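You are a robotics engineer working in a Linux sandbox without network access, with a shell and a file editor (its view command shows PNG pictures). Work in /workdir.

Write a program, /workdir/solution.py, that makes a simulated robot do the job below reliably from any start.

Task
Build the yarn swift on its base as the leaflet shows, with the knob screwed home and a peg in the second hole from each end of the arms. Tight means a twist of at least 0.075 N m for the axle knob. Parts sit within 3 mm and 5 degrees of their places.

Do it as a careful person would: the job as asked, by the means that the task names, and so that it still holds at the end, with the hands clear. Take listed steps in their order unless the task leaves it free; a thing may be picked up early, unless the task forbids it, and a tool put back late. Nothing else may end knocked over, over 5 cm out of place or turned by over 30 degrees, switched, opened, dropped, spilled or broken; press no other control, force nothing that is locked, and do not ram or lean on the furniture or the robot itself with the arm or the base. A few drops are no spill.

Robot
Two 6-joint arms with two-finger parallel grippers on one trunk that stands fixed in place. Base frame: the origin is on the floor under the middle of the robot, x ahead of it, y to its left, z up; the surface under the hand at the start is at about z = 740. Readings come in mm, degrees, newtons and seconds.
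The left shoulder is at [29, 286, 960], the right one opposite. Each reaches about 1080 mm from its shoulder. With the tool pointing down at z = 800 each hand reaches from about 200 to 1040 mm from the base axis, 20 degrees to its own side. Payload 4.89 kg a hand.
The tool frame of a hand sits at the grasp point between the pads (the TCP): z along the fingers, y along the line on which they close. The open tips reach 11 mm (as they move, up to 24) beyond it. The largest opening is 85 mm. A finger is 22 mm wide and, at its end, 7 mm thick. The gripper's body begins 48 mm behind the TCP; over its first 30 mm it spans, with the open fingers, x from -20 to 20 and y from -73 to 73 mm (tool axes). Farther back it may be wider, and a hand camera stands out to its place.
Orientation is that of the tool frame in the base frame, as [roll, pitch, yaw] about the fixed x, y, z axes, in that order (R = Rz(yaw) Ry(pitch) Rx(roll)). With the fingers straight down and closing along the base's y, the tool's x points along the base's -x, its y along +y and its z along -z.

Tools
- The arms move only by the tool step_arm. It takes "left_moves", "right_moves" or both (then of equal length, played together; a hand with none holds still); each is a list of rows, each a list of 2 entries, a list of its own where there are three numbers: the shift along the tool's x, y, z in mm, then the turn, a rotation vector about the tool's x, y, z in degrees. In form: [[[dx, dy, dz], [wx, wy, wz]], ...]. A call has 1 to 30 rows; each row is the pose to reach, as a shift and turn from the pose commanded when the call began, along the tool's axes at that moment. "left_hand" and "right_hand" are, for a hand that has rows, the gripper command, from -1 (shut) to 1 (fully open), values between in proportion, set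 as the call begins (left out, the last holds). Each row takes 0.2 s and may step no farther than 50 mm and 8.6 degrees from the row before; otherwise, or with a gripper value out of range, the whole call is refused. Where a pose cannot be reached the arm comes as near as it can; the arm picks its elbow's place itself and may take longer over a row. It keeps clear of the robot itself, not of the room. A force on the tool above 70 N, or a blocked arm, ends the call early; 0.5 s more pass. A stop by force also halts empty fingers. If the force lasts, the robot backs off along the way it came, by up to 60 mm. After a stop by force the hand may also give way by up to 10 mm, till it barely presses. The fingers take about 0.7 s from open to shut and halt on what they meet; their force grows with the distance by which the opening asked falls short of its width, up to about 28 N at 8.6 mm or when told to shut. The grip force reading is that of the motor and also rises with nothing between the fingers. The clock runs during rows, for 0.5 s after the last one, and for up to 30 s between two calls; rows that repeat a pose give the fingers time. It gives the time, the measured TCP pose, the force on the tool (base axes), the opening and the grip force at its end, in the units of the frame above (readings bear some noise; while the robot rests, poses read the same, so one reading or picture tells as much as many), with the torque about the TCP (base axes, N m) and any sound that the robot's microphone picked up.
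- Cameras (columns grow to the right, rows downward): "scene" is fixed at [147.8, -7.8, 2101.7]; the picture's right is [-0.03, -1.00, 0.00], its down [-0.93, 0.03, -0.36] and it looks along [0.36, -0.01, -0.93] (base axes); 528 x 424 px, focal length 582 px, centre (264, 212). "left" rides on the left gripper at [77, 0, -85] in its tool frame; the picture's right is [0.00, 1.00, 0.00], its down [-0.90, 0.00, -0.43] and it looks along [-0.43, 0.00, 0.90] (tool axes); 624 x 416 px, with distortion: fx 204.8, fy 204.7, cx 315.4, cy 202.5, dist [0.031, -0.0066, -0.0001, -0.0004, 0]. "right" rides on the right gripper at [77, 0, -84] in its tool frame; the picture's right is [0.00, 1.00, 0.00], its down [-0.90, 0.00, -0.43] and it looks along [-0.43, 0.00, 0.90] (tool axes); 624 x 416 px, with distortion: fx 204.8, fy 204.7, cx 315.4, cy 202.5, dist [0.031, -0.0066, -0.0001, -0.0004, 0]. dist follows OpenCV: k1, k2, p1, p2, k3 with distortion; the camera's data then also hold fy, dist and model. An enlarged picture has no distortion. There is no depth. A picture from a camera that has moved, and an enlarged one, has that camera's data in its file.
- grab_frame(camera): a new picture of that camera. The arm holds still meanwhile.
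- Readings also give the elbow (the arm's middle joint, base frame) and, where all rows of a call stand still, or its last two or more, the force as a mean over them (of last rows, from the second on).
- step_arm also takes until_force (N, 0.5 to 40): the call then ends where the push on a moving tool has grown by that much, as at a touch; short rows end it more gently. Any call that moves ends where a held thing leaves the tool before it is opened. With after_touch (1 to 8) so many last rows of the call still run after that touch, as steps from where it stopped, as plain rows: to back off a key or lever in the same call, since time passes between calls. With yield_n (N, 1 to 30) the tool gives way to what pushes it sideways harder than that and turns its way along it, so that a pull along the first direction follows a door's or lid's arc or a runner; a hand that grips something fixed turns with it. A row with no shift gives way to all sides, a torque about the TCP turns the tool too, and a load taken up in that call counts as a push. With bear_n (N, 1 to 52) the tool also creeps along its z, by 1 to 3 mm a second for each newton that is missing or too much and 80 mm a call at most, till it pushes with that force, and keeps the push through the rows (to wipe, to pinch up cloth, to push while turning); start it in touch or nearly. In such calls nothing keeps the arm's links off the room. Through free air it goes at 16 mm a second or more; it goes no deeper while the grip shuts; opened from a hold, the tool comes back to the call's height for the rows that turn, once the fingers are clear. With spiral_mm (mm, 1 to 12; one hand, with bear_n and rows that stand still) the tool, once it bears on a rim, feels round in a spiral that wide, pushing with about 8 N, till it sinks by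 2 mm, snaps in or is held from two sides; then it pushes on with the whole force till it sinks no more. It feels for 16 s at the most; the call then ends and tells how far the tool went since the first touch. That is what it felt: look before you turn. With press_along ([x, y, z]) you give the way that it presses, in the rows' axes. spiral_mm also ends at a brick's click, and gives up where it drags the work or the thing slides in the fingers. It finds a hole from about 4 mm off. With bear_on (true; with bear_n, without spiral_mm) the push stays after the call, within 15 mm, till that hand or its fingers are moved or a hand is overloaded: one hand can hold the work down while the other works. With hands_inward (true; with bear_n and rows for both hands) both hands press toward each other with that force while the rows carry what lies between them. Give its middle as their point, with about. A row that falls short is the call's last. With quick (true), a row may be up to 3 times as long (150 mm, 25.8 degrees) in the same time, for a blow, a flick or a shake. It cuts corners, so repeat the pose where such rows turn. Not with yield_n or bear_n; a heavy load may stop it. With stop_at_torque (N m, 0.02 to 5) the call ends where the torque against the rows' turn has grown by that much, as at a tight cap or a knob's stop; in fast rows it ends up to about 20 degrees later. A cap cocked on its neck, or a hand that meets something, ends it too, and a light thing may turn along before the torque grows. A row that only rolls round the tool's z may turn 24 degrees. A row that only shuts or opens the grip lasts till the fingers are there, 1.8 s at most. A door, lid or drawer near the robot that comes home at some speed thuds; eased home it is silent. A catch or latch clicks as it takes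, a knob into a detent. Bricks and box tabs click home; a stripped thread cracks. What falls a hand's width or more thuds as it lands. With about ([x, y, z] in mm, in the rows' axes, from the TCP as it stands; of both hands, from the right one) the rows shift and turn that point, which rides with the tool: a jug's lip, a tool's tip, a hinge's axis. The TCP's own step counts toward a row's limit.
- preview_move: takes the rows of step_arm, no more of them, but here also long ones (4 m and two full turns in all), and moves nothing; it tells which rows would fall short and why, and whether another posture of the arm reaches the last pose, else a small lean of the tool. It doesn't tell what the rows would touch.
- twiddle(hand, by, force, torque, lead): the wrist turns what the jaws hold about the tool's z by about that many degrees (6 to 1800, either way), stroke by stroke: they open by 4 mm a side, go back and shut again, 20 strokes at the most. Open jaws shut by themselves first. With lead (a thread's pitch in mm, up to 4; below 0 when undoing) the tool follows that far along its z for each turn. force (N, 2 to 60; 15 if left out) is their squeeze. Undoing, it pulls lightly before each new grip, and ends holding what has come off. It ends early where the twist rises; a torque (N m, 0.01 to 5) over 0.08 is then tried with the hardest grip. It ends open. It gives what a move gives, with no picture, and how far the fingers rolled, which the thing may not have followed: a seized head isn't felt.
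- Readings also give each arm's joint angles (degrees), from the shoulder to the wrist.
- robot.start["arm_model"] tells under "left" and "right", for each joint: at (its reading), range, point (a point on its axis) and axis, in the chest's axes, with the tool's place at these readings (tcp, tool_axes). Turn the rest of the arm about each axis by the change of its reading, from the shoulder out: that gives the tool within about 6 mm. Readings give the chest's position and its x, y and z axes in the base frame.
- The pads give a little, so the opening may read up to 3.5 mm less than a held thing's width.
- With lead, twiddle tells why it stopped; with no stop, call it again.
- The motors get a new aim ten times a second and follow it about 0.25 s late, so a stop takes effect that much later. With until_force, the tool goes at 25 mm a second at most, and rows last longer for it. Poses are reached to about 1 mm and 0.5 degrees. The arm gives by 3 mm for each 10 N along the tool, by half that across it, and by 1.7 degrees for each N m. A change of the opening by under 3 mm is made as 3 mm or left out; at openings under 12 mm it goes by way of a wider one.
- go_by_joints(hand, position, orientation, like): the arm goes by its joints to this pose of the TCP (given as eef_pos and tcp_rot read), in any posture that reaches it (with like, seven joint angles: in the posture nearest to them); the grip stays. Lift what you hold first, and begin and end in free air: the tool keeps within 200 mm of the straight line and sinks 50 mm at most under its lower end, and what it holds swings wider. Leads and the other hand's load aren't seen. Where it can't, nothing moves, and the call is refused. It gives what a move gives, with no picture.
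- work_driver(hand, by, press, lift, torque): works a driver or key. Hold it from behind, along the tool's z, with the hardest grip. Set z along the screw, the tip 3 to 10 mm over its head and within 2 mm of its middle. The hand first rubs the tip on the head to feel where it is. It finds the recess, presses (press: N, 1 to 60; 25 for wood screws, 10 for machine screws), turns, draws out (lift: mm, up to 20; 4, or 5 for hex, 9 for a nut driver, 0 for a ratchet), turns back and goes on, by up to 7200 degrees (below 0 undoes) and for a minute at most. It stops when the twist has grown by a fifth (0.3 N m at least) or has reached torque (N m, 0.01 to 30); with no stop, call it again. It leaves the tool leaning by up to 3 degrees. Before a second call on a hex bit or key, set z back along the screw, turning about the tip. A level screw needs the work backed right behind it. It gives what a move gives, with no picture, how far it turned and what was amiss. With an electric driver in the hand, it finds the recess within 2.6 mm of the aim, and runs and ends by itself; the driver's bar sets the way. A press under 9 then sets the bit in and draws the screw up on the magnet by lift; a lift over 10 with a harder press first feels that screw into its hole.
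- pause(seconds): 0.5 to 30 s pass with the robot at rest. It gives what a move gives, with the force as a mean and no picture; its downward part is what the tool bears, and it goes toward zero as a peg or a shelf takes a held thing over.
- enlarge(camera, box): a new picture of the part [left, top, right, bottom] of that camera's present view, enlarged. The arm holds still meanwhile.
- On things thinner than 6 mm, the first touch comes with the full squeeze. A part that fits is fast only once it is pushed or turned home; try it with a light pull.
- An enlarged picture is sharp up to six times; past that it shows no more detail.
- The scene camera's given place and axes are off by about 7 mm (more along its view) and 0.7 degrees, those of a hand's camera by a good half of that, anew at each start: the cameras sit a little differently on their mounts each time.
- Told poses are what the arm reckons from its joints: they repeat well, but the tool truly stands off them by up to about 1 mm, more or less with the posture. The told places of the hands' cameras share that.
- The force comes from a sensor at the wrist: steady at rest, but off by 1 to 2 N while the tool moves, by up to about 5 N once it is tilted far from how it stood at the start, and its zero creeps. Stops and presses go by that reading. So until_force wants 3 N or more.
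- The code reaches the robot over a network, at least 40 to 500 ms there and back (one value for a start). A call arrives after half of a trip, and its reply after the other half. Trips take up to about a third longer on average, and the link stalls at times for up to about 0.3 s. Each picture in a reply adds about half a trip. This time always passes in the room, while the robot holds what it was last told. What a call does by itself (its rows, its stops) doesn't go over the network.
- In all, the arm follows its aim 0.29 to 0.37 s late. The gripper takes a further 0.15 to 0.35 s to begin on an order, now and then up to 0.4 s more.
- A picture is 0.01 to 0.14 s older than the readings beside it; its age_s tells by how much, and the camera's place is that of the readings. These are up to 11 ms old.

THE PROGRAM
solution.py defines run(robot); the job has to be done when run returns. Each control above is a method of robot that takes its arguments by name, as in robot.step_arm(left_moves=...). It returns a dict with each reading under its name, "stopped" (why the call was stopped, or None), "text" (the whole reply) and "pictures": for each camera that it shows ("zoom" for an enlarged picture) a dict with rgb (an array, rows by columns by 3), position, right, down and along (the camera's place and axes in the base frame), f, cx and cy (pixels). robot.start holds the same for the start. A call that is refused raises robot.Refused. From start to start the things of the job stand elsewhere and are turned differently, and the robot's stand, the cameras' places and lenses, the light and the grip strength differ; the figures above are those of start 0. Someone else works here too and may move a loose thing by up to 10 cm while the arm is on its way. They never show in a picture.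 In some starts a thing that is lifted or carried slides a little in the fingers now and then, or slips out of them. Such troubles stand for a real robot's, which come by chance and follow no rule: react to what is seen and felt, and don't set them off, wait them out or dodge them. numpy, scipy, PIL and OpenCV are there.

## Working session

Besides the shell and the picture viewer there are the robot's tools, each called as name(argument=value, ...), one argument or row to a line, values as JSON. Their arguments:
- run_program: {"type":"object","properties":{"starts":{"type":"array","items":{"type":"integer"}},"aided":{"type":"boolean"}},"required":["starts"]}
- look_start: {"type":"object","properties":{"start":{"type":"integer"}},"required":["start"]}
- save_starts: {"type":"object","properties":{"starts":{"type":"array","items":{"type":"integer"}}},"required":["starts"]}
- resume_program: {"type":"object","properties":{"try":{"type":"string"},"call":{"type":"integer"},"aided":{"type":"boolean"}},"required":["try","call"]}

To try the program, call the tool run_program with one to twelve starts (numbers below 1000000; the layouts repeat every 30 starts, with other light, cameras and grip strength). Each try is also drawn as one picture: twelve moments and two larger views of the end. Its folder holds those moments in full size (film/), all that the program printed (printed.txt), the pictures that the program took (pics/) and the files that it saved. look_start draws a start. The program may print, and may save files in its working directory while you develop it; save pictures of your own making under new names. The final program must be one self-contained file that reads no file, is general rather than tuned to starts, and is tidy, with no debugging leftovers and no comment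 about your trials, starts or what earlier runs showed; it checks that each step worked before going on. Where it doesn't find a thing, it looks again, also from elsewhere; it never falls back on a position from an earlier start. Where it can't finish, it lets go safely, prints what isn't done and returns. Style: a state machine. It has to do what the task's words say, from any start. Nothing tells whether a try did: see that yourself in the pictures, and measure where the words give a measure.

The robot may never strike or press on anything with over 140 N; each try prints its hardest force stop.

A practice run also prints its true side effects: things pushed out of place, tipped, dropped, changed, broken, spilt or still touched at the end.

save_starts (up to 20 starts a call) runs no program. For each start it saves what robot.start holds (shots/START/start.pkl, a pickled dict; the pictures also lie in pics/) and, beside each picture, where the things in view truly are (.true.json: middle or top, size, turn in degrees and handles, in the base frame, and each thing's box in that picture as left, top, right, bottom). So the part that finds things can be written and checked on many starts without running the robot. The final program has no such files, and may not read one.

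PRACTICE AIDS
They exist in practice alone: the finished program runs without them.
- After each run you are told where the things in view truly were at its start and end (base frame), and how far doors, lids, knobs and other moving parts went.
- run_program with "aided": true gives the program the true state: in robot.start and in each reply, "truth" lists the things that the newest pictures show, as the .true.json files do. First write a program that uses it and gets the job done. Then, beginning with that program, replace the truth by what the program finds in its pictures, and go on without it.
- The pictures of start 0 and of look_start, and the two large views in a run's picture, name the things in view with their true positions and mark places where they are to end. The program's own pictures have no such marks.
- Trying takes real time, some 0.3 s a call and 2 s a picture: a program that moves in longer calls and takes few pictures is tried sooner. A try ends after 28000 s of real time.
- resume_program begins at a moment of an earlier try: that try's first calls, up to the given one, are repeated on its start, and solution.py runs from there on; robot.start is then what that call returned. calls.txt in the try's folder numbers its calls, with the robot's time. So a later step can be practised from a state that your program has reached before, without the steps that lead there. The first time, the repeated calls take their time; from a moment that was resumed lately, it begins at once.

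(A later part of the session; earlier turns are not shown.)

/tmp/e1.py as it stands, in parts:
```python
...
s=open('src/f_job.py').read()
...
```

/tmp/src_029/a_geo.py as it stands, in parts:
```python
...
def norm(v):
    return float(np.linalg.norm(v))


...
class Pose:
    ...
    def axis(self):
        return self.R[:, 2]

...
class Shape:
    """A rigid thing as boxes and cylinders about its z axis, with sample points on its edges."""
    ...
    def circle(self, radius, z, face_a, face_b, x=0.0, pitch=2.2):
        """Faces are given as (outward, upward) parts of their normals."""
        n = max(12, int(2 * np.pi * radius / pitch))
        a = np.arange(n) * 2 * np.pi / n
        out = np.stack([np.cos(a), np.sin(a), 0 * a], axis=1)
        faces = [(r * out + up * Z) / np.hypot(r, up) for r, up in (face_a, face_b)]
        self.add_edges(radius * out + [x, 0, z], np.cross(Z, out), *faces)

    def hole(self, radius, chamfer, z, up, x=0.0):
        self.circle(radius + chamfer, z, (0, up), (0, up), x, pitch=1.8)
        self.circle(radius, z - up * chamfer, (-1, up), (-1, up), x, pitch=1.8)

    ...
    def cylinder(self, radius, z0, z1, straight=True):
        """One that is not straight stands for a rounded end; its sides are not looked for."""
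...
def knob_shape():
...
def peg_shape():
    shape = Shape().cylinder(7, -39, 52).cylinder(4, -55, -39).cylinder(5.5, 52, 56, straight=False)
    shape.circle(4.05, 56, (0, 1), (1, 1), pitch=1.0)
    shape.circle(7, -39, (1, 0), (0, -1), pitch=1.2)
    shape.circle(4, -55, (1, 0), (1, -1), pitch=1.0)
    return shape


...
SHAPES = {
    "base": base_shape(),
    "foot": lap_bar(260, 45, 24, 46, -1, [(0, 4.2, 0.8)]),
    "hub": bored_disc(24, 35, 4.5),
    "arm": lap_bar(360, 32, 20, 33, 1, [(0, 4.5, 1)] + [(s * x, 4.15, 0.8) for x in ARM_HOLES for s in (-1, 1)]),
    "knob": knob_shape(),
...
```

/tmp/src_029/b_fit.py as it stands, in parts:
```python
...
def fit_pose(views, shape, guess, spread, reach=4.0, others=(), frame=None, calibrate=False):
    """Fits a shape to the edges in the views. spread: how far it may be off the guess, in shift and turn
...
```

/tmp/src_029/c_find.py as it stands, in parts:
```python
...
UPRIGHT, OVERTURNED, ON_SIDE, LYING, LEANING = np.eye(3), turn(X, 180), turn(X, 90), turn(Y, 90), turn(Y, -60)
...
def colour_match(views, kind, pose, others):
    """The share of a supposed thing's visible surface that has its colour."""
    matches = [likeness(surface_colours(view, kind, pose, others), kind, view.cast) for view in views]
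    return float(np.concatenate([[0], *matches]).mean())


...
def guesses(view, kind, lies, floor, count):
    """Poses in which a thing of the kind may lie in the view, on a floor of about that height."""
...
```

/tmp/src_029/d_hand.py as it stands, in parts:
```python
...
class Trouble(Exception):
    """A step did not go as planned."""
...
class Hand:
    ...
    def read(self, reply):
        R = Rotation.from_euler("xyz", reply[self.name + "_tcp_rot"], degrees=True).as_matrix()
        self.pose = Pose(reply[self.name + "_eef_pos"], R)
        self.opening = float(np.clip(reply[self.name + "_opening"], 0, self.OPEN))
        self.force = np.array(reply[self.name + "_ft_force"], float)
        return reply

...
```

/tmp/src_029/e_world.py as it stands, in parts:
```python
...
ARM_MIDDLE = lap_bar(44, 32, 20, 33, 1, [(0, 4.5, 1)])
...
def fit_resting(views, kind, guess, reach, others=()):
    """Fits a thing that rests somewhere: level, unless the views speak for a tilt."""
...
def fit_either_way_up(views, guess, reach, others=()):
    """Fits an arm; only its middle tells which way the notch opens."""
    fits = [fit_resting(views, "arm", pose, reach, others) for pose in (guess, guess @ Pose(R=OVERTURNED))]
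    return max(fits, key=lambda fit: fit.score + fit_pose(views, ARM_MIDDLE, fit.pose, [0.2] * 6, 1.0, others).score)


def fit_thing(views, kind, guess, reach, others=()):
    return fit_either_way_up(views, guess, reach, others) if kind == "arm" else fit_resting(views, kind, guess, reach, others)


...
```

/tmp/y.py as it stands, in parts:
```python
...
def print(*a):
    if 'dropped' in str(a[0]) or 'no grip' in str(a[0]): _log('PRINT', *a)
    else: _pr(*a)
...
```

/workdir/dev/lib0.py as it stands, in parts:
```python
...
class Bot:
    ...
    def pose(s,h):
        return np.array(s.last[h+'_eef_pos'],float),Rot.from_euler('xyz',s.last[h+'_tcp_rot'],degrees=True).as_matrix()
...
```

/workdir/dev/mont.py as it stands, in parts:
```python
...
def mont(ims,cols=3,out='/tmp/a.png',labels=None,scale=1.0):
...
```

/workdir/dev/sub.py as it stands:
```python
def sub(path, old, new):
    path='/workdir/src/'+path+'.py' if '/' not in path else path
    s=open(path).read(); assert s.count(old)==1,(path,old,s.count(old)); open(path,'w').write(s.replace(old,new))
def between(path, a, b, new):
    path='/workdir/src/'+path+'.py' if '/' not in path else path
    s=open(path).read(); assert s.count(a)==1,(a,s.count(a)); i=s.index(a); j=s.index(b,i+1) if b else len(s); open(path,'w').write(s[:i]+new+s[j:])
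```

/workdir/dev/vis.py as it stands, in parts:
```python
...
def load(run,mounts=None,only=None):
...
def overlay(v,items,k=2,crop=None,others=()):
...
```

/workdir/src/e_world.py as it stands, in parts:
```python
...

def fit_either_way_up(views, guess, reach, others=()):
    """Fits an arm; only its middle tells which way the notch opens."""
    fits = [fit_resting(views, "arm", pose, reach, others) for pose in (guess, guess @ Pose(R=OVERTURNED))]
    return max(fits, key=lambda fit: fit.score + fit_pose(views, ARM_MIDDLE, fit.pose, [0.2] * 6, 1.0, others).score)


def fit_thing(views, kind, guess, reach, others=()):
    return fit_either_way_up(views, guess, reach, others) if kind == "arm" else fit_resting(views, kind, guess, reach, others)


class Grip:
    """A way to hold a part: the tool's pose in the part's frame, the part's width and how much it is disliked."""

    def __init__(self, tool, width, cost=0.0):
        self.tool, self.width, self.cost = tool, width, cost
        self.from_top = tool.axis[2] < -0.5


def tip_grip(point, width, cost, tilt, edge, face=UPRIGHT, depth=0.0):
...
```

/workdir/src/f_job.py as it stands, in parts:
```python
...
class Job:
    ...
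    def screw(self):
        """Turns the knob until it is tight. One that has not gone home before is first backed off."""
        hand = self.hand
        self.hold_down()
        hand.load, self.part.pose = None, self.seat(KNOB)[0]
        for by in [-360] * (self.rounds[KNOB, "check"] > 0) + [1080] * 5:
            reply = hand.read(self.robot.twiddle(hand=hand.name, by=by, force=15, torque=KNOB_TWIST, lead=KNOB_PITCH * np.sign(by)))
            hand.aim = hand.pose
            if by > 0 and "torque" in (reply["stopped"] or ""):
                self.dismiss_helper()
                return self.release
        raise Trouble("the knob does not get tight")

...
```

View /tmp/a.png

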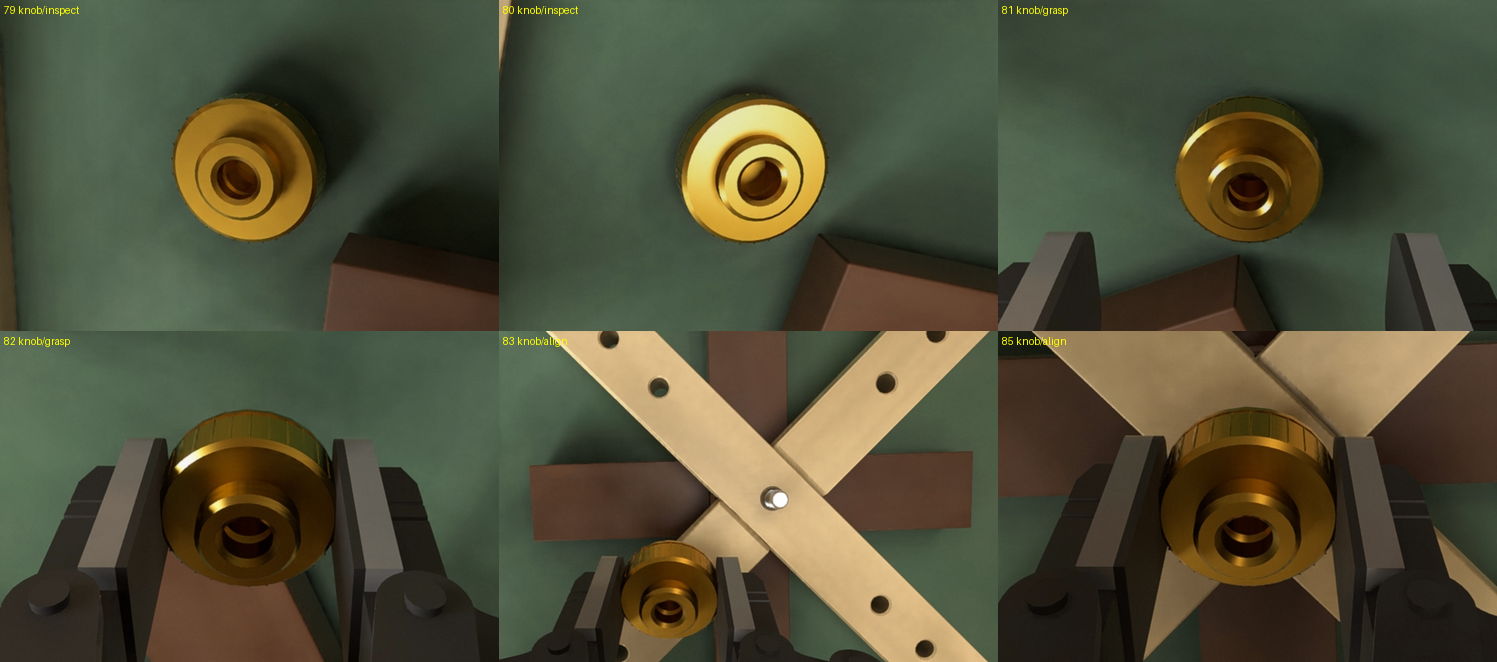

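```bash
cd /workdir; cat > /tmp/t1.py <<'EOF'
for f in ('vis','scene','replay'): exec(open('dev/%s.py'%f).read())
V,_=load('029_start198',only=range(57,86))
g=Pose([669,-152.5,750],OVERTURNED)
f=fit_resting(V[79:81],'knob',g,4); print(f.score,f.points,ps(f.pose))
u=fit_resting(V[79:81],'knob',Pose([669,-152.5,750]),4); print(u.score,u.points,ps(u.pose))
mont([overlay(v,[(SHAPES['knob'],f.pose)],3,(f.pose.p,640,640)) for v in V[79:82]],3,scale=0.8)
for i in (59,61,63): print(i,V[i].tag)
print([ (ps(p)) for p in guesses(V[59],'knob',[(OVERTURNED,0)],744,3)])
for p in guesses(V[59],'knob',[(OVERTURNED,0)],744,3):
    f=fit_resting(V[59:61],'knob',p,5); print(f.score,ps(f.pose),colour_match(V[59:61],'knob',f.pose,()))
EOF
python /tmp/t1.py
```

```text
0.7660331971255884 245 [ 669.18 -152.59  748.64] yaw 0.01 ax [0.02 0.02]
0.6697708394341028 211 [ 669.15 -152.56  746.86] yaw 0.63 ax [ 0.   -0.02]
59 knob/search
61 knob/search
63 knob/search
['[ 667.29 -149.84  754.  ] yaw 0.00 ax [ 0. -0.]', '[ 722.29 -274.84  754.  ] yaw 0.00 ax [ 0. -0.]', '[ 604.79 -277.34  754.  ] yaw 0.00 ax [ 0. -0.]']
0.5550862501081737 [ 668.86 -152.14  749.54] yaw 3.34 ax [-0.01  0.  ] 0.384472074320825
0.3522127460267208 [ 725.33 -274.55  758.42] yaw 1.19 ax [ 9.05 -9.4 ] 0.0049348034503860615
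0.29615836209600943 [ 607.35 -277.28  756.42] yaw -0.24 ax [-0.   -0.01] 0.004405259522563909
```

View /tmp/a.png

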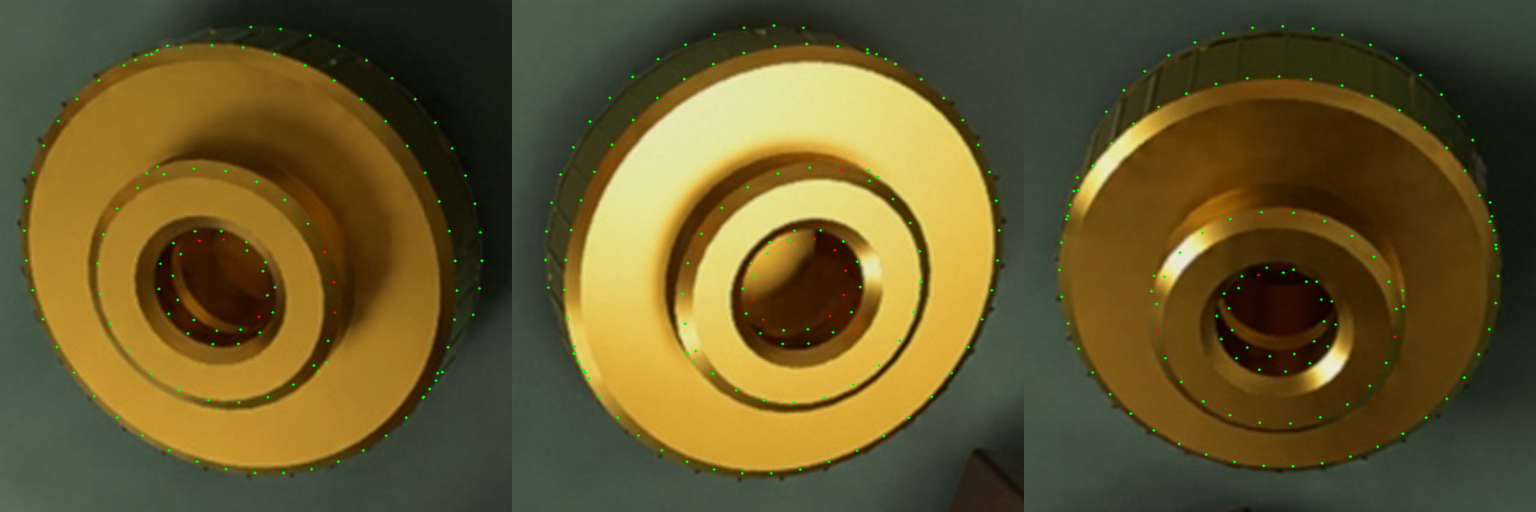

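```bash
cd /workdir; for d in runs/029_start*; do echo $d $(grep -m1 "suspects knob" $d/log.txt | sed 's/.*TRUTH//') $(awk '/DROP knob/{f=1} f&&/== knob (set_down|push|turn_arms|screw|search)/{printf "%s ",$5}' $d/log.txt | cut -c1-150); done; cat > /tmp/t1.py <<'EOF'
for f in ('vis','scene','replay'): exec(open('dev/%s.py'%f).read())
V,_=load('029_start198',only=range(57,86))
def mk(r1=15,z2=-3,r3=8,z4=-9,rc=9,bore=4,ch=1,zf=-4):
    shape = Shape().cylinder(16, z2, 6).cylinder(rc, z4, zf).cylinder(14.5, 6, 10, False).cylinder(r1,zf,z2,False).cylinder(r3,-10,z4,False)
    shape.circle(14, 10, (0, 1), (1, 1)); shape.circle(16, 6, (1, 1), (1, 0))
    shape.circle(16, z2, (1, 0), (1, -1)); shape.circle(r1, zf, (1, -1), (0, -1))
    shape.circle(rc, z4, (1, 0), (1, -1)); shape.circle(r3, -10, (1, -1), (0, -1))
    shape.hole(bore, ch, -10, -1)
    return shape
g=Pose([669,-152.5,749.5],OVERTURNED)
P=dict(r1=15,z2=-3,r3=8,z4=-9,rc=9,bore=4,ch=1,zf=-4)
def sc(P): 
    f=fit_pose(V[79:82],mk(**P),g,[2,2,2,.1,.1,1],1.5); return f
print(sc(P).score, ps(sc(P).pose))
for it in range(2):
  for k in P:
    r=[(round(sc({**P,k:P[k]+d}).score,3),d) for d in (-.6,-.3,0,.3,.6)]
    P[k]+=max(r)[1]; print(k,P[k],r)
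f=sc(P); print(P,ps(f.pose))
mont([overlay(v,[(mk(**P),f.pose)],3,(f.pose.p,640,640)) for v in V[79:82]],3,scale=0.8)
EOF
python /tmp/t1.py
```

```text
runs/029_start181
runs/029_start183 [([487.0, -441.0, 760.0], -7.0, 18)] search screw
runs/029_start184 [([595.0, -233.0, 758.0], -62.0, 0)] search screw
runs/029_start186 [([614.0, -413.0, 758.0], -17.0, 180)] search push search search screw search set_down set_down set_down set_down set_down screw search push search turn_arms push search search
runs/029_start187 [([504.0, -407.0, 758.0], 38.0, 0)] search screw
runs/029_start189 [([493.0, -324.0, 758.0], 131.0, 0)] search screw
runs/029_start190 [([680.0, -372.0, 758.0], -86.0, 0)] search screw
runs/029_start192 [([608.0, -467.0, 758.0], -3.0, 180)] search set_down set_down screw
runs/029_start193 [([733.0, 11.0, 753.0], -71.0, 41)] search search search turn_arms set_down screw
runs/029_start195 [([719.0, -207.0, 758.0], 25.0, 0)] search screw
runs/029_start196 [([719.0, -151.0, 750.0], -57.0, 0)] search screw
runs/029_start198 [([668.0, -152.0, 750.0], -125.0, 180)] search screw search push search
0.8019642218970146 [ 669.11 -152.59  750.16] yaw -0.00 ax [0.   0.01]
r1 15.3 [(0.701, -0.6), (0.773, -0.3), (0.802, 0), (0.802, 0.3), (0.783, 0.6)]
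z2 -2.4 [(0.789, -0.6), (0.798, -0.3), (0.802, 0), (0.804, 0.3), (0.805, 0.6)]
r3 8 [(0.763, -0.6), (0.797, -0.3), (0.805, 0), (0.804, 0.3), (0.795, 0.6)]
z4 -8.4 [(0.8, -0.6), (0.804, -0.3), (0.805, 0), (0.806, 0.3), (0.807, 0.6)]
rc 9 [(0.792, -0.6), (0.803, -0.3), (0.807, 0), (0.799, 0.3), (0.775, 0.6)]
bore 4.3 [(0.776, -0.6), (0.785, -0.3), (0.807, 0), (0.815, 0.3), (0.803, 0.6)]
ch 1 [(0.797, -0.6), (0.809, -0.3), (0.815, 0), (0.807, 0.3), (0.779, 0.6)]
zf -4.3 [(0.814, -0.6), (0.817, -0.3), (0.815, 0), (0.814, 0.3), (0.809, 0.6)]
r1 15.3 [(0.793, -0.6), (0.817, -0.3), (0.817, 0), (0.791, 0.3), (0.782, 0.6)]
z2 -2.4 [(0.813, -0.6), (0.816, -0.3), (0.817, 0), (0.815, 0.3), (0.813, 0.6)]
r3 8 [(0.774, -0.6), (0.809, -0.3), (0.817, 0), (0.815, 0.3), (0.805, 0.6)]
z4 -8.4 [(0.816, -0.6), (0.816, -0.3), (0.817, 0), (0.815, 0.3), (0.812, 0.6)]
rc 9 [(0.802, -0.6), (0.813, -0.3), (0.817, 0), (0.81, 0.3), (0.787, 0.6)]
bore 4.3 [(0.786, -0.6), (0.806, -0.3), (0.817, 0), (0.805, 0.3), (0.768, 0.6)]
ch 1 [(0.797, -0.6), (0.811, -0.3), (0.817, 0), (0.807, 0.3), (0.779, 0.6)]
zf -4.3 [(0.81, -0.6), (0.814, -0.3), (0.817, 0), (0.815, 0.3), (0.814, 0.6)]
{'r1': 15.3, 'z2': -2.4, 'r3': 8, 'z4': -8.4, 'rc': 9, 'bore': 4.3, 'ch': 1, 'zf': -4.3} [ 669.14 -152.57  750.22] yaw 0.00 ax [-0.02 -0.  ]
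```

View /tmp/a.png

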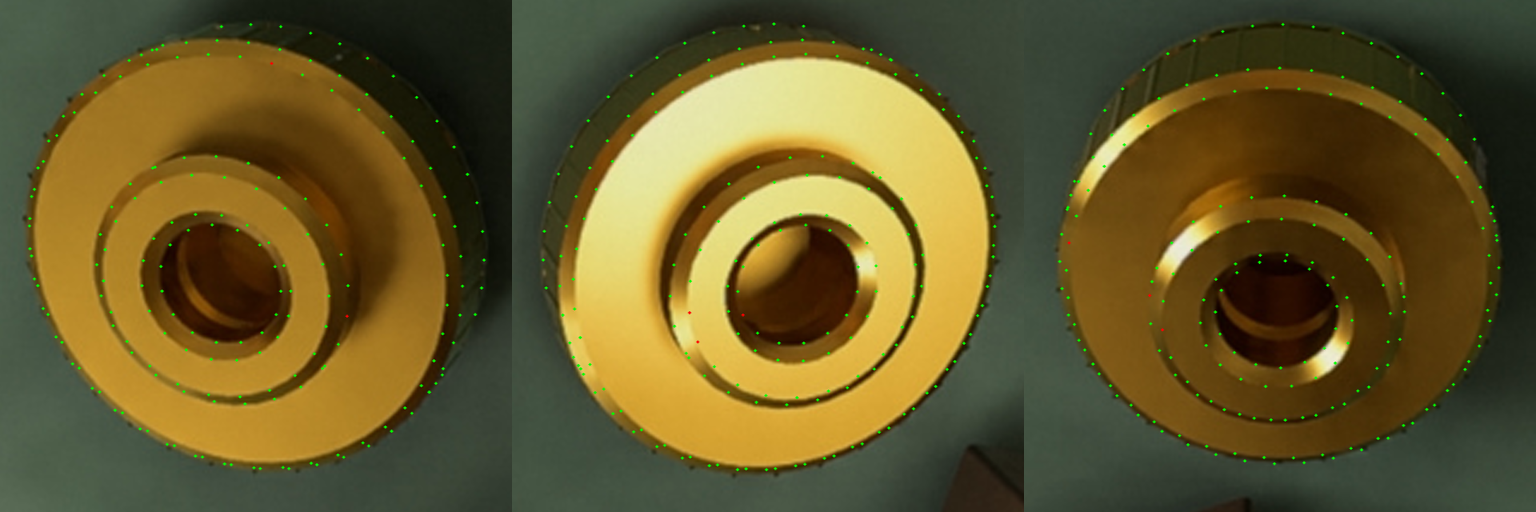

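```bash
cd /workdir; cat > /tmp/e4.py <<'EOF'
exec(open('dev/sub.py').read())
between('a_geo','def knob_shape():','def peg_shape():','''def knob_shape():
    shape = Shape().cylinder(16, -3, 6).cylinder(9, -9, -3).cylinder(14.5, 6, 10, straight=False).cylinder(8, -10, -9, straight=False)
    shape.circle(14, 10, (0, 1), (1, 1))
    shape.circle(16, 6, (1, 1), (1, 0))
    for radius, z in ((16, -4), (9, -10)):
        shape.circle(radius, z + 1, (1, 0), (1, -1))
        shape.circle(radius - 1, z, (0, -1), (0, -1))
    shape.hole(4.3, 1, -10, -1)
    return shape


''')
EOF
python /tmp/e4.py; cat > /tmp/t1.py <<'EOF'
for f in ('vis','scene','replay'): exec(open('dev/%s.py'%f).read())
import os
runs=sorted(glob.glob('runs/029*'))+sorted(glob.glob('runs/028*'))+sorted(glob.glob('runs/026*'))
for r in runs[int(sys.argv[1])::2]:
    S=pickle.load(open(r+'/shots.pkl','rb'))
    idx=[i for i,s in enumerate(S) if s['tag'] in('knob/inspect','knob/check')]
    V,_=load(os.path.basename(r),only=idx); out=[]
    for i in idx[::2][:5]:
        if V[i+1] is None: continue
        t=[t for t in (V[i].truth or []) if t['name']=='axle knob']
        if not t: continue
        t=t[0]; k=[Pose(p,R) for kk,p,R in V[i].s['world'] if kk=='knob'][0]
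        oth=[(SHAPES[kk],Pose(p,R)) for kk,p,R in V[i].s['world'] if kk!='knob' and norm(p-k.p)<330]
        if k.axis[2]<0: k=k@Pose(R=OVERTURNED)
        a,b=[fit_resting(V[i:i+2],'knob',g,4,oth) for g in (k,k@Pose(R=OVERTURNED))]
        out.append('t%d %.2f/%.2f dz%.1f'%(t['tilt'],a.score,b.score,max(a,b,key=lambda f:f.score).pose.p[2]-t['centre'][2]))
    print(r[5:],' | '.join(out),flush=True)
EOF
(python /tmp/t1.py 0 > /tmp/m1.txt 2>&1 & python /tmp/t1.py 1 > /tmp/m2.txt 2>&1; wait); cat /tmp/m1.txt /tmp/m2.txt
```

```text
029_start181 
029_start184 t0 0.78/0.40 dz0.9 | t0 0.80/0.40 dz0.8 | t0 0.81/0.40 dz0.9
029_start187 t0 0.82/0.42 dz0.6 | t0 0.83/0.43 dz0.6 | t0 0.83/0.43 dz0.6
029_start190 t0 0.81/0.44 dz-1.2 | t0 0.80/0.44 dz-0.6 | t0 0.83/0.44 dz-0.7
029_start193 t0 0.82/0.42 dz0.1 | t0 0.81/0.41 dz-0.1 | t41 0.55/0.74 dz-2.8 | t41 0.61/0.73 dz-0.4 | t41 0.64/0.52 dz-0.6
029_start196 t0 0.80/0.42 dz0.3 | t0 0.83/0.43 dz1.6 | t0 0.82/0.42 dz1.5
028_start150 t0 0.81/0.42 dz0.3 | t0 0.80/0.41 dz0.9 | t0 0.04/0.02 dz4.2 | t0 0.81/0.42 dz0.3 | t0 0.82/0.43 dz0.7
028_start152 t0 0.81/0.41 dz0.9 | t0 0.11/0.12 dz-1.1 | t0 0.78/0.42 dz0.8 | t0 0.82/0.42 dz1.1
028_start154 t0 0.81/0.42 dz0.1 | t0 0.14/0.14 dz-5.4 | t0 0.82/0.42 dz0.2 | t0 0.79/0.41 dz0.5
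028_start157 t0 0.83/0.43 dz0.5 | t0 0.81/0.43 dz1.5
028_start162 t0 0.80/0.40 dz0.1 | t0 0.76/0.39 dz1.2
028_start165 t0 0.80/0.40 dz0.2
026_start102 t0 0.81/0.43 dz0.1 | t41 0.79/0.48 dz0.3 | t0 0.82/0.42 dz0.2
026_start90 t0 0.81/0.45 dz0.5 | t0 0.82/0.44 dz0.2 | t0 0.80/0.43 dz0.6 | t180 0.67/0.83 dz-0.1 | t180 0.69/0.82 dz0.4
026_start93 
026_start98 t0 0.72/0.37 dz1.1 | t0 0.77/0.39 dz1.7 | t0 0.74/0.38 dz1.6
029_start183 t19 0.79/0.38 dz0.4 | t18 0.79/0.41 dz1.2 | t0 0.80/0.40 dz0.0
029_start186 t19 0.63/0.36 dz-0.2 | t180 0.58/0.68 dz0.4 | t180 0.60/0.70 dz0.5 | t180 0.24/0.25 dz-3.7 | t180 0.61/0.71 dz-0.2
029_start189 t0 0.82/0.44 dz0.2 | t0 0.81/0.43 dz0.4 | t0 0.81/0.46 dz0.4
029_start192 t0 0.81/0.40 dz0.4 | t180 0.66/0.82 dz1.4 | t90 0.58/0.73 dz0.6 | t0 0.80/0.41 dz0.6 | t0 0.81/0.41 dz0.9
029_start195 t0 0.81/0.42 dz0.2 | t0 0.16/0.18 dz-2.1 | t0 0.82/0.42 dz0.3 | t0 0.80/0.41 dz1.6 | t0 0.81/0.42 dz1.2
029_start198 t18 0.79/0.37 dz1.0 | t180 0.67/0.82 dz0.0 | t180 0.27/0.24 dz-0.6 | t180 0.64/0.79 dz0.3 | t0 0.81/0.40 dz0.7
028_start151 t0 0.79/0.39 dz0.8 | t0 0.74/0.38 dz1.0
028_start153 t19 0.75/0.36 dz0.3 | t0 0.79/0.40 dz1.1
028_start156 t19 0.76/0.40 dz1.0 | t0 0.79/0.40 dz1.3
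028_start159 t0 0.79/0.38 dz0.8 | t0 0.79/0.39 dz0.4
028_start163 t0 0.81/0.41 dz-0.2
028_start166 t0 0.81/0.42 dz0.8 | t0 0.82/0.42 dz0.8
026_start105 t0 0.78/0.38 dz0.8 | t0 0.76/0.40 dz0.9 | t0 0.78/0.42 dz0.9 | t0 0.78/0.41 dz0.8
026_start91 t0 0.84/0.43 dz0.7 | t0 0.83/0.41 dz0.6 | t0 0.83/0.42 dz0.7
026_start95 t0 0.80/0.38 dz0.6 | t0 0.81/0.39 dz0.5 | t0 0.80/0.41 dz1.2
026_start99 t0 0.78/0.40 dz-0.3 | t0 0.80/0.41 dz0.1 | t0 0.80/0.41 dz1.2
```

```bash
cd /workdir; cat > /tmp/e5.py <<'EOF'
exec(open('dev/sub.py').read())
between('e_world','def fit_either_way_up(','class Grip:','''def fit_thing(views, kind, guess, reach, others=()):
    """Fits a resting thing; an arm or a knob is tried either way up. Only an arm's middle tells which way
    its notch opens, and a knob's plain top fits its underside fairly well too."""
    if kind not in ("arm", "knob"):
        return fit_resting(views, kind, guess, reach, others)
    fits = [fit_resting(views, kind, pose, reach, others) for pose in (guess, guess @ Pose(R=OVERTURNED))]
    if kind == "knob":
        return max(fits, key=lambda fit: fit.score - 0.04 * fit.pose.axis[2])
    return max(fits, key=lambda fit: fit.score + fit_pose(views, ARM_MIDDLE, fit.pose, [0.2] * 6, 1.0, others).score)


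''')
sub('f_job','''            hand.aim = hand.pose
            if by > 0 and "torque"''','''            hand.aim = hand.pose
            if hand.opening < 3:
                raise Trouble("the knob has left the fingers")
            if by > 0 and "torque"''')
EOF
python /tmp/e5.py; awk '/DROP knob/{f=1} f' runs/029_start193/log.txt | awk '/== peg 1 choose/{exit} 1' | sed 's/\[0\.[0-9., ]*\] //' | cut -c1-230 | head -90
```

```text
[190 410s]   DROP knob [796.5  57.8 880.3]
[190 410s] PRINT knob: dropped
[190 410s] == knob recover left pic 61
[192 414s] == knob search left pic 61
[196 419s]   refit base True s0.68 n328 [804.59 101.81 751.25] y90.4 ax[-0.  0.] d [ 0.65 -0.33 -0.49] T[ 1.6  0.8 -0.7] y-90.0 t0
[196 419s]   refit base True s0.68 n327  [804.59 101.79 751.29] y90.4 ax[-0.  0.] d [-0.01 -0.01  0.04] T[ 1.6  0.8 -0.7] y-90.0 t0
[196 419s]   refit arm True s0.77 n948 [804.05 101.23 808.77] y-135.4 ax[-0.1  0.2]v d [-0.66  0.67  1.21] T[ 1.   0.2 -0.2] y-45.0 t0
[196 419s]   refit arm True s0.77 n948  [804.04 101.24 808.8 ] y-135.4 ax[-0.1  0.2]v d [-0.01  0.01  0.03] T[ 1.   0.2 -0.2] y-45.0 t0
[196 419s]   refit arm True s0.76 n816 [804.66 101.27 808.82] y134.6 ax[-0.  -0.1] d [-0.33 -0.65  1.26] T[ 1.7  0.3 -0.2] y-45.0 t0
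[196 419s]   refit arm True s0.76 n816  [804.66 101.27 808.85] y134.6 ax[-0.  -0.1] d [-0.    0.    0.03] T[ 1.7  0.3 -0.2] y-45.0 t0
[200 428s]   suspects knob  TRUTH [([733.0, 11.0, 753.0], -71.0, 41)]
[204 440s]   suspects knob  TRUTH [([733.0, 11.0, 753.0], -71.0, 41)]
[208 452s]   suspects knob  TRUTH [([733.0, 11.0, 753.0], -71.0, 41)]
[213 470s]   suspects knob [731.84  11.88 752.96] y159.4 ax[-35.4  -3. ] TRUTH [([733.0, 11.0, 753.0], -71.0, 41)]
[217 481s]   refit knob True s0.62 n186 [731.76  12.29 752.06] y143.4 ax[-36.7  -6. ] d [-0.08  0.42 -0.9 ] T[-1.2  1.3 -0.9] y-71.0 t41
[221 487s]   refit knob True s0.65 n89 [732.14  12.72 749.6 ] y146.2 ax[-36.4  -6.1] d [ 0.38  0.43 -2.46] T[-0.9  1.7 -3.4] y-71.0 t41
[221 487s] == knob choose right pic 75
[222 493s] == knob inspect left pic 75
[226 501s]   refit knob False s0.83 n8 [733.1   12.52 749.68] y151.9 ax[-19.9  -3.8] d [ 0.96 -0.2   0.09] T[ 0.1  1.5 -3.3] y-71.0 t41
[226 501s] == knob search left pic 77
[230 507s]   refit base True s0.66 n332 [804.73 101.69 751.11] y90.4 ax[0. 0.] d [ 0.15 -0.1  -0.18] T[ 1.7  0.7 -0.9] y-90.0 t0
[230 507s]   refit base True s0.66 n332  [804.74 101.68 751.08] y90.5 ax[ 0. -0.] d [ 0.01 -0.01 -0.03] T[ 1.7  0.7 -0.9] y-90.0 t0
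[230 507s]   refit arm True s0.77 n950 [804.17 101.13 808.85] y-135.4 ax[-0.   0.2]v d [-0.03  0.01  1.04] T[ 1.2  0.1 -0.2] y-45.0 t0
[230 507s]   refit arm True s0.77 n949  [804.16 101.13 808.87] y-135.4 ax[-0.1  0.2]v d [-0.    0.    0.03] T[ 1.2  0.1 -0.1] y-45.0 t0
[230 507s]   refit arm True s0.76 n817 [804.74 101.25 808.8 ] y134.6 ax[0.1 0.1] d [-0.08  0.1   0.99] T[ 1.7  0.3 -0.2] y-45.0 t0
[230 507s]   refit arm True s0.76 n817  [804.73 101.25 808.83] y134.6 axd [-0.01  0.    0.04] T[ 1.7  0.3 -0.2] y-45.0 t0
[234 516s]   suspects knob  TRUTH [([733.0, 11.0, 753.0], -71.0, 41)]
[238 527s]   suspects knob  TRUTH [([733.0, 11.0, 753.0], -71.0, 41)]
[242 539s]   suspects knob  TRUTH [([733.0, 11.0, 753.0], -71.0, 41)]
[247 556s]   suspects knob  TRUTH [([733.0, 11.0, 753.0], -71.0, 41)]
[251 568s]   suspects knob [732.02  11.39 753.8 ] y158.1 ax[-35.6  -4.4] TRUTH [([733.0, 11.0, 753.0], -71.0, 41)]
[255 578s]   refit knob True s0.63 n186 [731.97  11.57 753.42] y149.6 ax[-36.6  -6.4] d [-0.04  0.18 -0.38] T[-1.   0.6  0.4] y-71.0 t41
[259 584s]   refit knob True s0.75 n79 [731.9   11.97 752.6 ] y149.8 ax[-36.4  -6.9] d [-0.07  0.39 -0.82] T[-1.1  1.  -0.4] y-71.0 t41
[259 584s] == knob choose right pic 93
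[260 590s] == knob inspect left pic 93
[264 597s]   refit knob False s0.79 n9 [731.83  11.76 752.5 ] y136.2 ax[-50.1  -8. ] d [-0.07 -0.21 -0.09] T[-1.2  0.8 -0.5] y-71.0 t41
[264 597s] == knob search left pic 95
[268 604s]   refit base True s0.66 n330 [804.78 101.58 751.16] y90.4 ax[0. 0.] d [ 0.03 -0.09  0.08] T[ 1.8  0.6 -0.8] y-90.0 t0
[268 604s]   refit base True s0.66 n331  [804.78 101.57 751.17] y90.4 ax[ 0. -0.] d [ 0.   -0.01  0.01] T[ 1.8  0.6 -0.8] y-90.0 t0
[268 604s]   refit arm True s0.77 n951 [804.2 101.1 808.9] y-135.4 ax[-0.1  0.2]v d [0.01 0.07 0.79] T[ 1.2  0.1 -0.1] y-45.0 t0
[268 604s]   refit arm True s0.77 n951  [804.2  101.1  808.91] y-135.4 ax[-0.1  0.2]v d [-0.    0.    0.02] T[ 1.2  0.1 -0.1] y-45.0 t0
[268 604s]   refit arm True s0.76 n818 [804.75 101.13 808.97] y134.6 ax[-0.  -0.1] d [-0.01 -0.02  0.86] T[ 1.8  0.1 -0. ] y-45.0 t0
[268 604s]   refit arm True s0.76 n818  [804.75 101.13 809.  ] y134.6 ax[-0.  -0.1] d [-0.    0.    0.03] T[ 1.8  0.1 -0. ] y-45.0 t0
[272 613s]   suspects knob  TRUTH [([733.0, 11.0, 753.0], -71.0, 41)]
[276 624s]   suspects knob [733.86   9.55 753.11] y0.7 ax[-15.3   5.1] TRUTH [([733.0, 11.0, 753.0], -71.0, 41)]
[280 636s]   refit knob True s0.60 n79 [734.01  11.01 752.93] y-5.6 ax[-36.1  -5.6] d [ 0.14  1.47 -0.17] T[ 1.   0.  -0.1] y-71.0 t41
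[284 641s]   refit knob True s0.63 n21 [731.65  11.53 752.44] y-5.8 ax[-31.   -9.9] d [-2.35  0.51 -0.49] T[-1.3  0.5 -0.6] y-71.0 t41
[284 641s] == knob choose left pic 105
[284 641s] == knob inspect left pic 105
[288 646s]   refit knob True s0.52 n22 [732.23  13.05 753.75] y-15.1 ax[-26.1 -25.5] d [0.57 1.52 1.3 ] T[-0.8  2.   0.7] y-71.0 t41
[288 646s] == knob choose left pic 107
[288 646s] == knob turn_arms left pic 107
[290 651s]   refit arm True s0.71 n212  [804.97 100.94 808.26] y134.6 ax[ 0.2 -0.2] d [ 0.22 -0.19  0.25] T[ 2.  -0.1 -0.7] y-45.0 t0
[291 655s]   . step_arm {'until_force': 7} [752.5, 154.7, 825.4] F [-0.4, 0.5, 0.7] T [-0.08, -0.06, 0.03] op 50.0  
[294 662s]   . step_arm {'until_force': 8} [779.4, 171.4, 826.1] F [-1.5, 0.3, 0.2] T [0.06, -0.16, -0.02] op 31.8  
[297 667s] == knob remeasure left pic 108
[301 673s]   refit base True s0.61 n295 [804.76 101.57 751.36] y90.6 ax[0. 0.] d [-0.02  0.    0.19] T[ 1.8  0.6 -0.6] y-90.0 t0
[301 673s]   refit base True s0.61 n295  [804.78 101.58 751.33] y90.5 axd [ 0.02  0.   -0.03] T[ 1.8  0.6 -0.7] y-90.0 t0
[301 673s]   refit arm True s0.76 n949 [805.11 101.72 808.68] y-159.6 ax[-0.1  0.2]v d [1.05 0.32 0.51] T[ 1.1  0.7 -0.3] y-71.0 t0
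[301 673s]   refit arm True s0.76 n949  [805.1  101.72 808.69] y-159.6 ax[-0.1  0.2]v d [-0.01  0.    0.01] T[ 1.1  0.7 -0.3] y-71.0 t0
[301 673s]   refit arm True s0.75 n931 [805.06 101.63 809.09] y109.2 ax[-0.2 -0.2] d [0.36 0.71 0.67] T[1.1 0.6 0.1] y-71.0 t0
[301 673s]   refit arm True s0.75 n927  [805.06 101.63 809.11] y109.2 ax[-0.2 -0.2] d [-0.   -0.    0.02] T[1.1 0.6 0.1] y-71.0 t0
[301 673s] == knob choose left pic 110
[301 673s] == knob inspect left pic 110
[305 684s]   refit knob True s0.79 n202 [734.29  11.58 753.18] y-18.8 ax[-36.9  -5. ] d [ 2.06 -1.47 -0.57] T[1.3 0.6 0.2] y-71.0 t41
[305 684s]   plan left knob [734.29  11.58 753.18] y-18.8 ax[-36.9  -5. ] grip 2
[305 684s] == knob grasp left pic 112
[307 692s]   refit knob True s0.80 n105  [734.5   11.32 753.18] y-18.1 ax[-36.8  -5.5] d [ 0.21 -0.27 -0.01] T[1.5 0.3 0.2] y-71.0 t41
[308 696s]   . step_arm {'until_force': 7} [734.6, 5.0, 772.9] F [-0.2, 0.4, 0.7] T [-0.08, 0.0, 0.08] op 51.1  
[312 701s]   hold s0.83/0.84 [-0.9   0.54 21.51] d [ 0.04 -0.01  0.05] alt [0.41 0.51 0.72] [ 0.26 -0.44  0.28] T[1.7 0.4 0.1] y-72.0 t40
[312 701s] == knob set_down left pic 114
[314 710s]   . step_arm {'until_force': 4} [704.1, -33.2, 765.2] F [1.4, 0.3, 1.9] T [-0.21, 0.25, 0.25] op 31.4 stopped in row 9 (left hand): the force on the tool changed  
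[317 716s] == knob choose left pic 114
[317 716s] == knob inspect left pic 114
[321 722s]   refit knob True s0.80 n208 [711.5  -18.66 749.8 ] y-104.2 ax[-0. -0.] d [0.89 1.5  0.45] T[ 1.5  0.3 -0.2] y-159.0 t0
[321 722s]   plan left knob [711.5  -18.66 749.8 ] y-104.2 ax[-0. -0.] grip 0
[321 722s] == knob grasp left pic 116
[323 727s]   refit knob True s0.82 n98  [711.36 -19.09 749.8 ] y-104.2 ax[-0.  0.] d [-0.14 -0.43 -0.01] T[ 1.4 -0.1 -0.2] y-159.0 t0
[324 730s]   . step_arm {'until_force': 7} [711.3, -19.1, 769.2] F [-0.7, 0.2, 0.3] T [-0.03, -0.09, 0.01] op 50.3  
[328 736s]   hold s0.84/0.85 [-0.12  0.44 19.65] d [-0.06  0.44  0.15] [-0.   -0.11 -0.  ] alt [-0.71  0.41  0.94] [ 0.05 -0.94 -0.  ] T[ 1.9  0.3 -0.8] y-159.0 t0
[328 736s] == knob align left pic 118
[332 742s]   refit base True s0.62 n283  [804.82 101.64 751.5 ] y90.5 ax[-0.1 -0.1] d T[ 1.8  0.6 -0.5] y-90.0 t0
[334 745s]   hold s0.83/0.84 [-0.23  0.46 19.75] d [-0.11  0.02  0.1 ] [ 0.   -0.06  0.  ] alt [-0.6   0.    0.73] [ 0.07 -0.57  0.  ] T[ 1.8  0.7 -0.3] y-145.0 t0
[336 749s]   settle x2 goal [804.5  101.11 864.77] miss [ 0.1   0.09 -0.07] [-0.2   0.02 -0.22] slack/roll [102.8   -5.49]
[336 749s] == knob insert left pic 121
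[337 751s]   . step_arm {'until_force': 5} [804.6, 100.9, 857.0] F [-0.7, 0.3, 0.9] T [-0.06, -0.11, 0.01] op 31.4 stopped in row 4 (left hand): the force on the tool changed  
[337 751s] == knob screw left pic 121
[338 819s]   . twiddle {'hand': 'left', 'by': 1080, 'force': 15, 'torque': 0.12, 'lead': np.float64(1.25)} [803.7, 101.4, 854.9] F [-0.9, 0.4, 0.1] T [-0.07, -0.13, 0.01] op 47.7  ['fingers rolled: 1060.0', 'strokes: 7']
[339 886s]   . twiddle {'hand': 'left', 'by': 1080, 'force': 15, 'torque': 0.12, 'lead': np.float64(1.25)} [803.4, 101.6, 851.5] F [-0.9, 0.1, 0.0] T [0.0, -0.13, 0.03] op 47.7  ['fingers rolled: 900.0', 'strokes: 6']
[340 922s]   . twiddle {'hand': 'left', 'by': 1080, 'force': 15, 'torque': 0.12, 'lead': np.float64(1.25)} [803.5, 101.8, 851.4] F [-0.5, 0.2, -0.2] T [-0.03, -0.08, 0.02] op 47.7 the twist at the wrist rose to the torque asked fo
```

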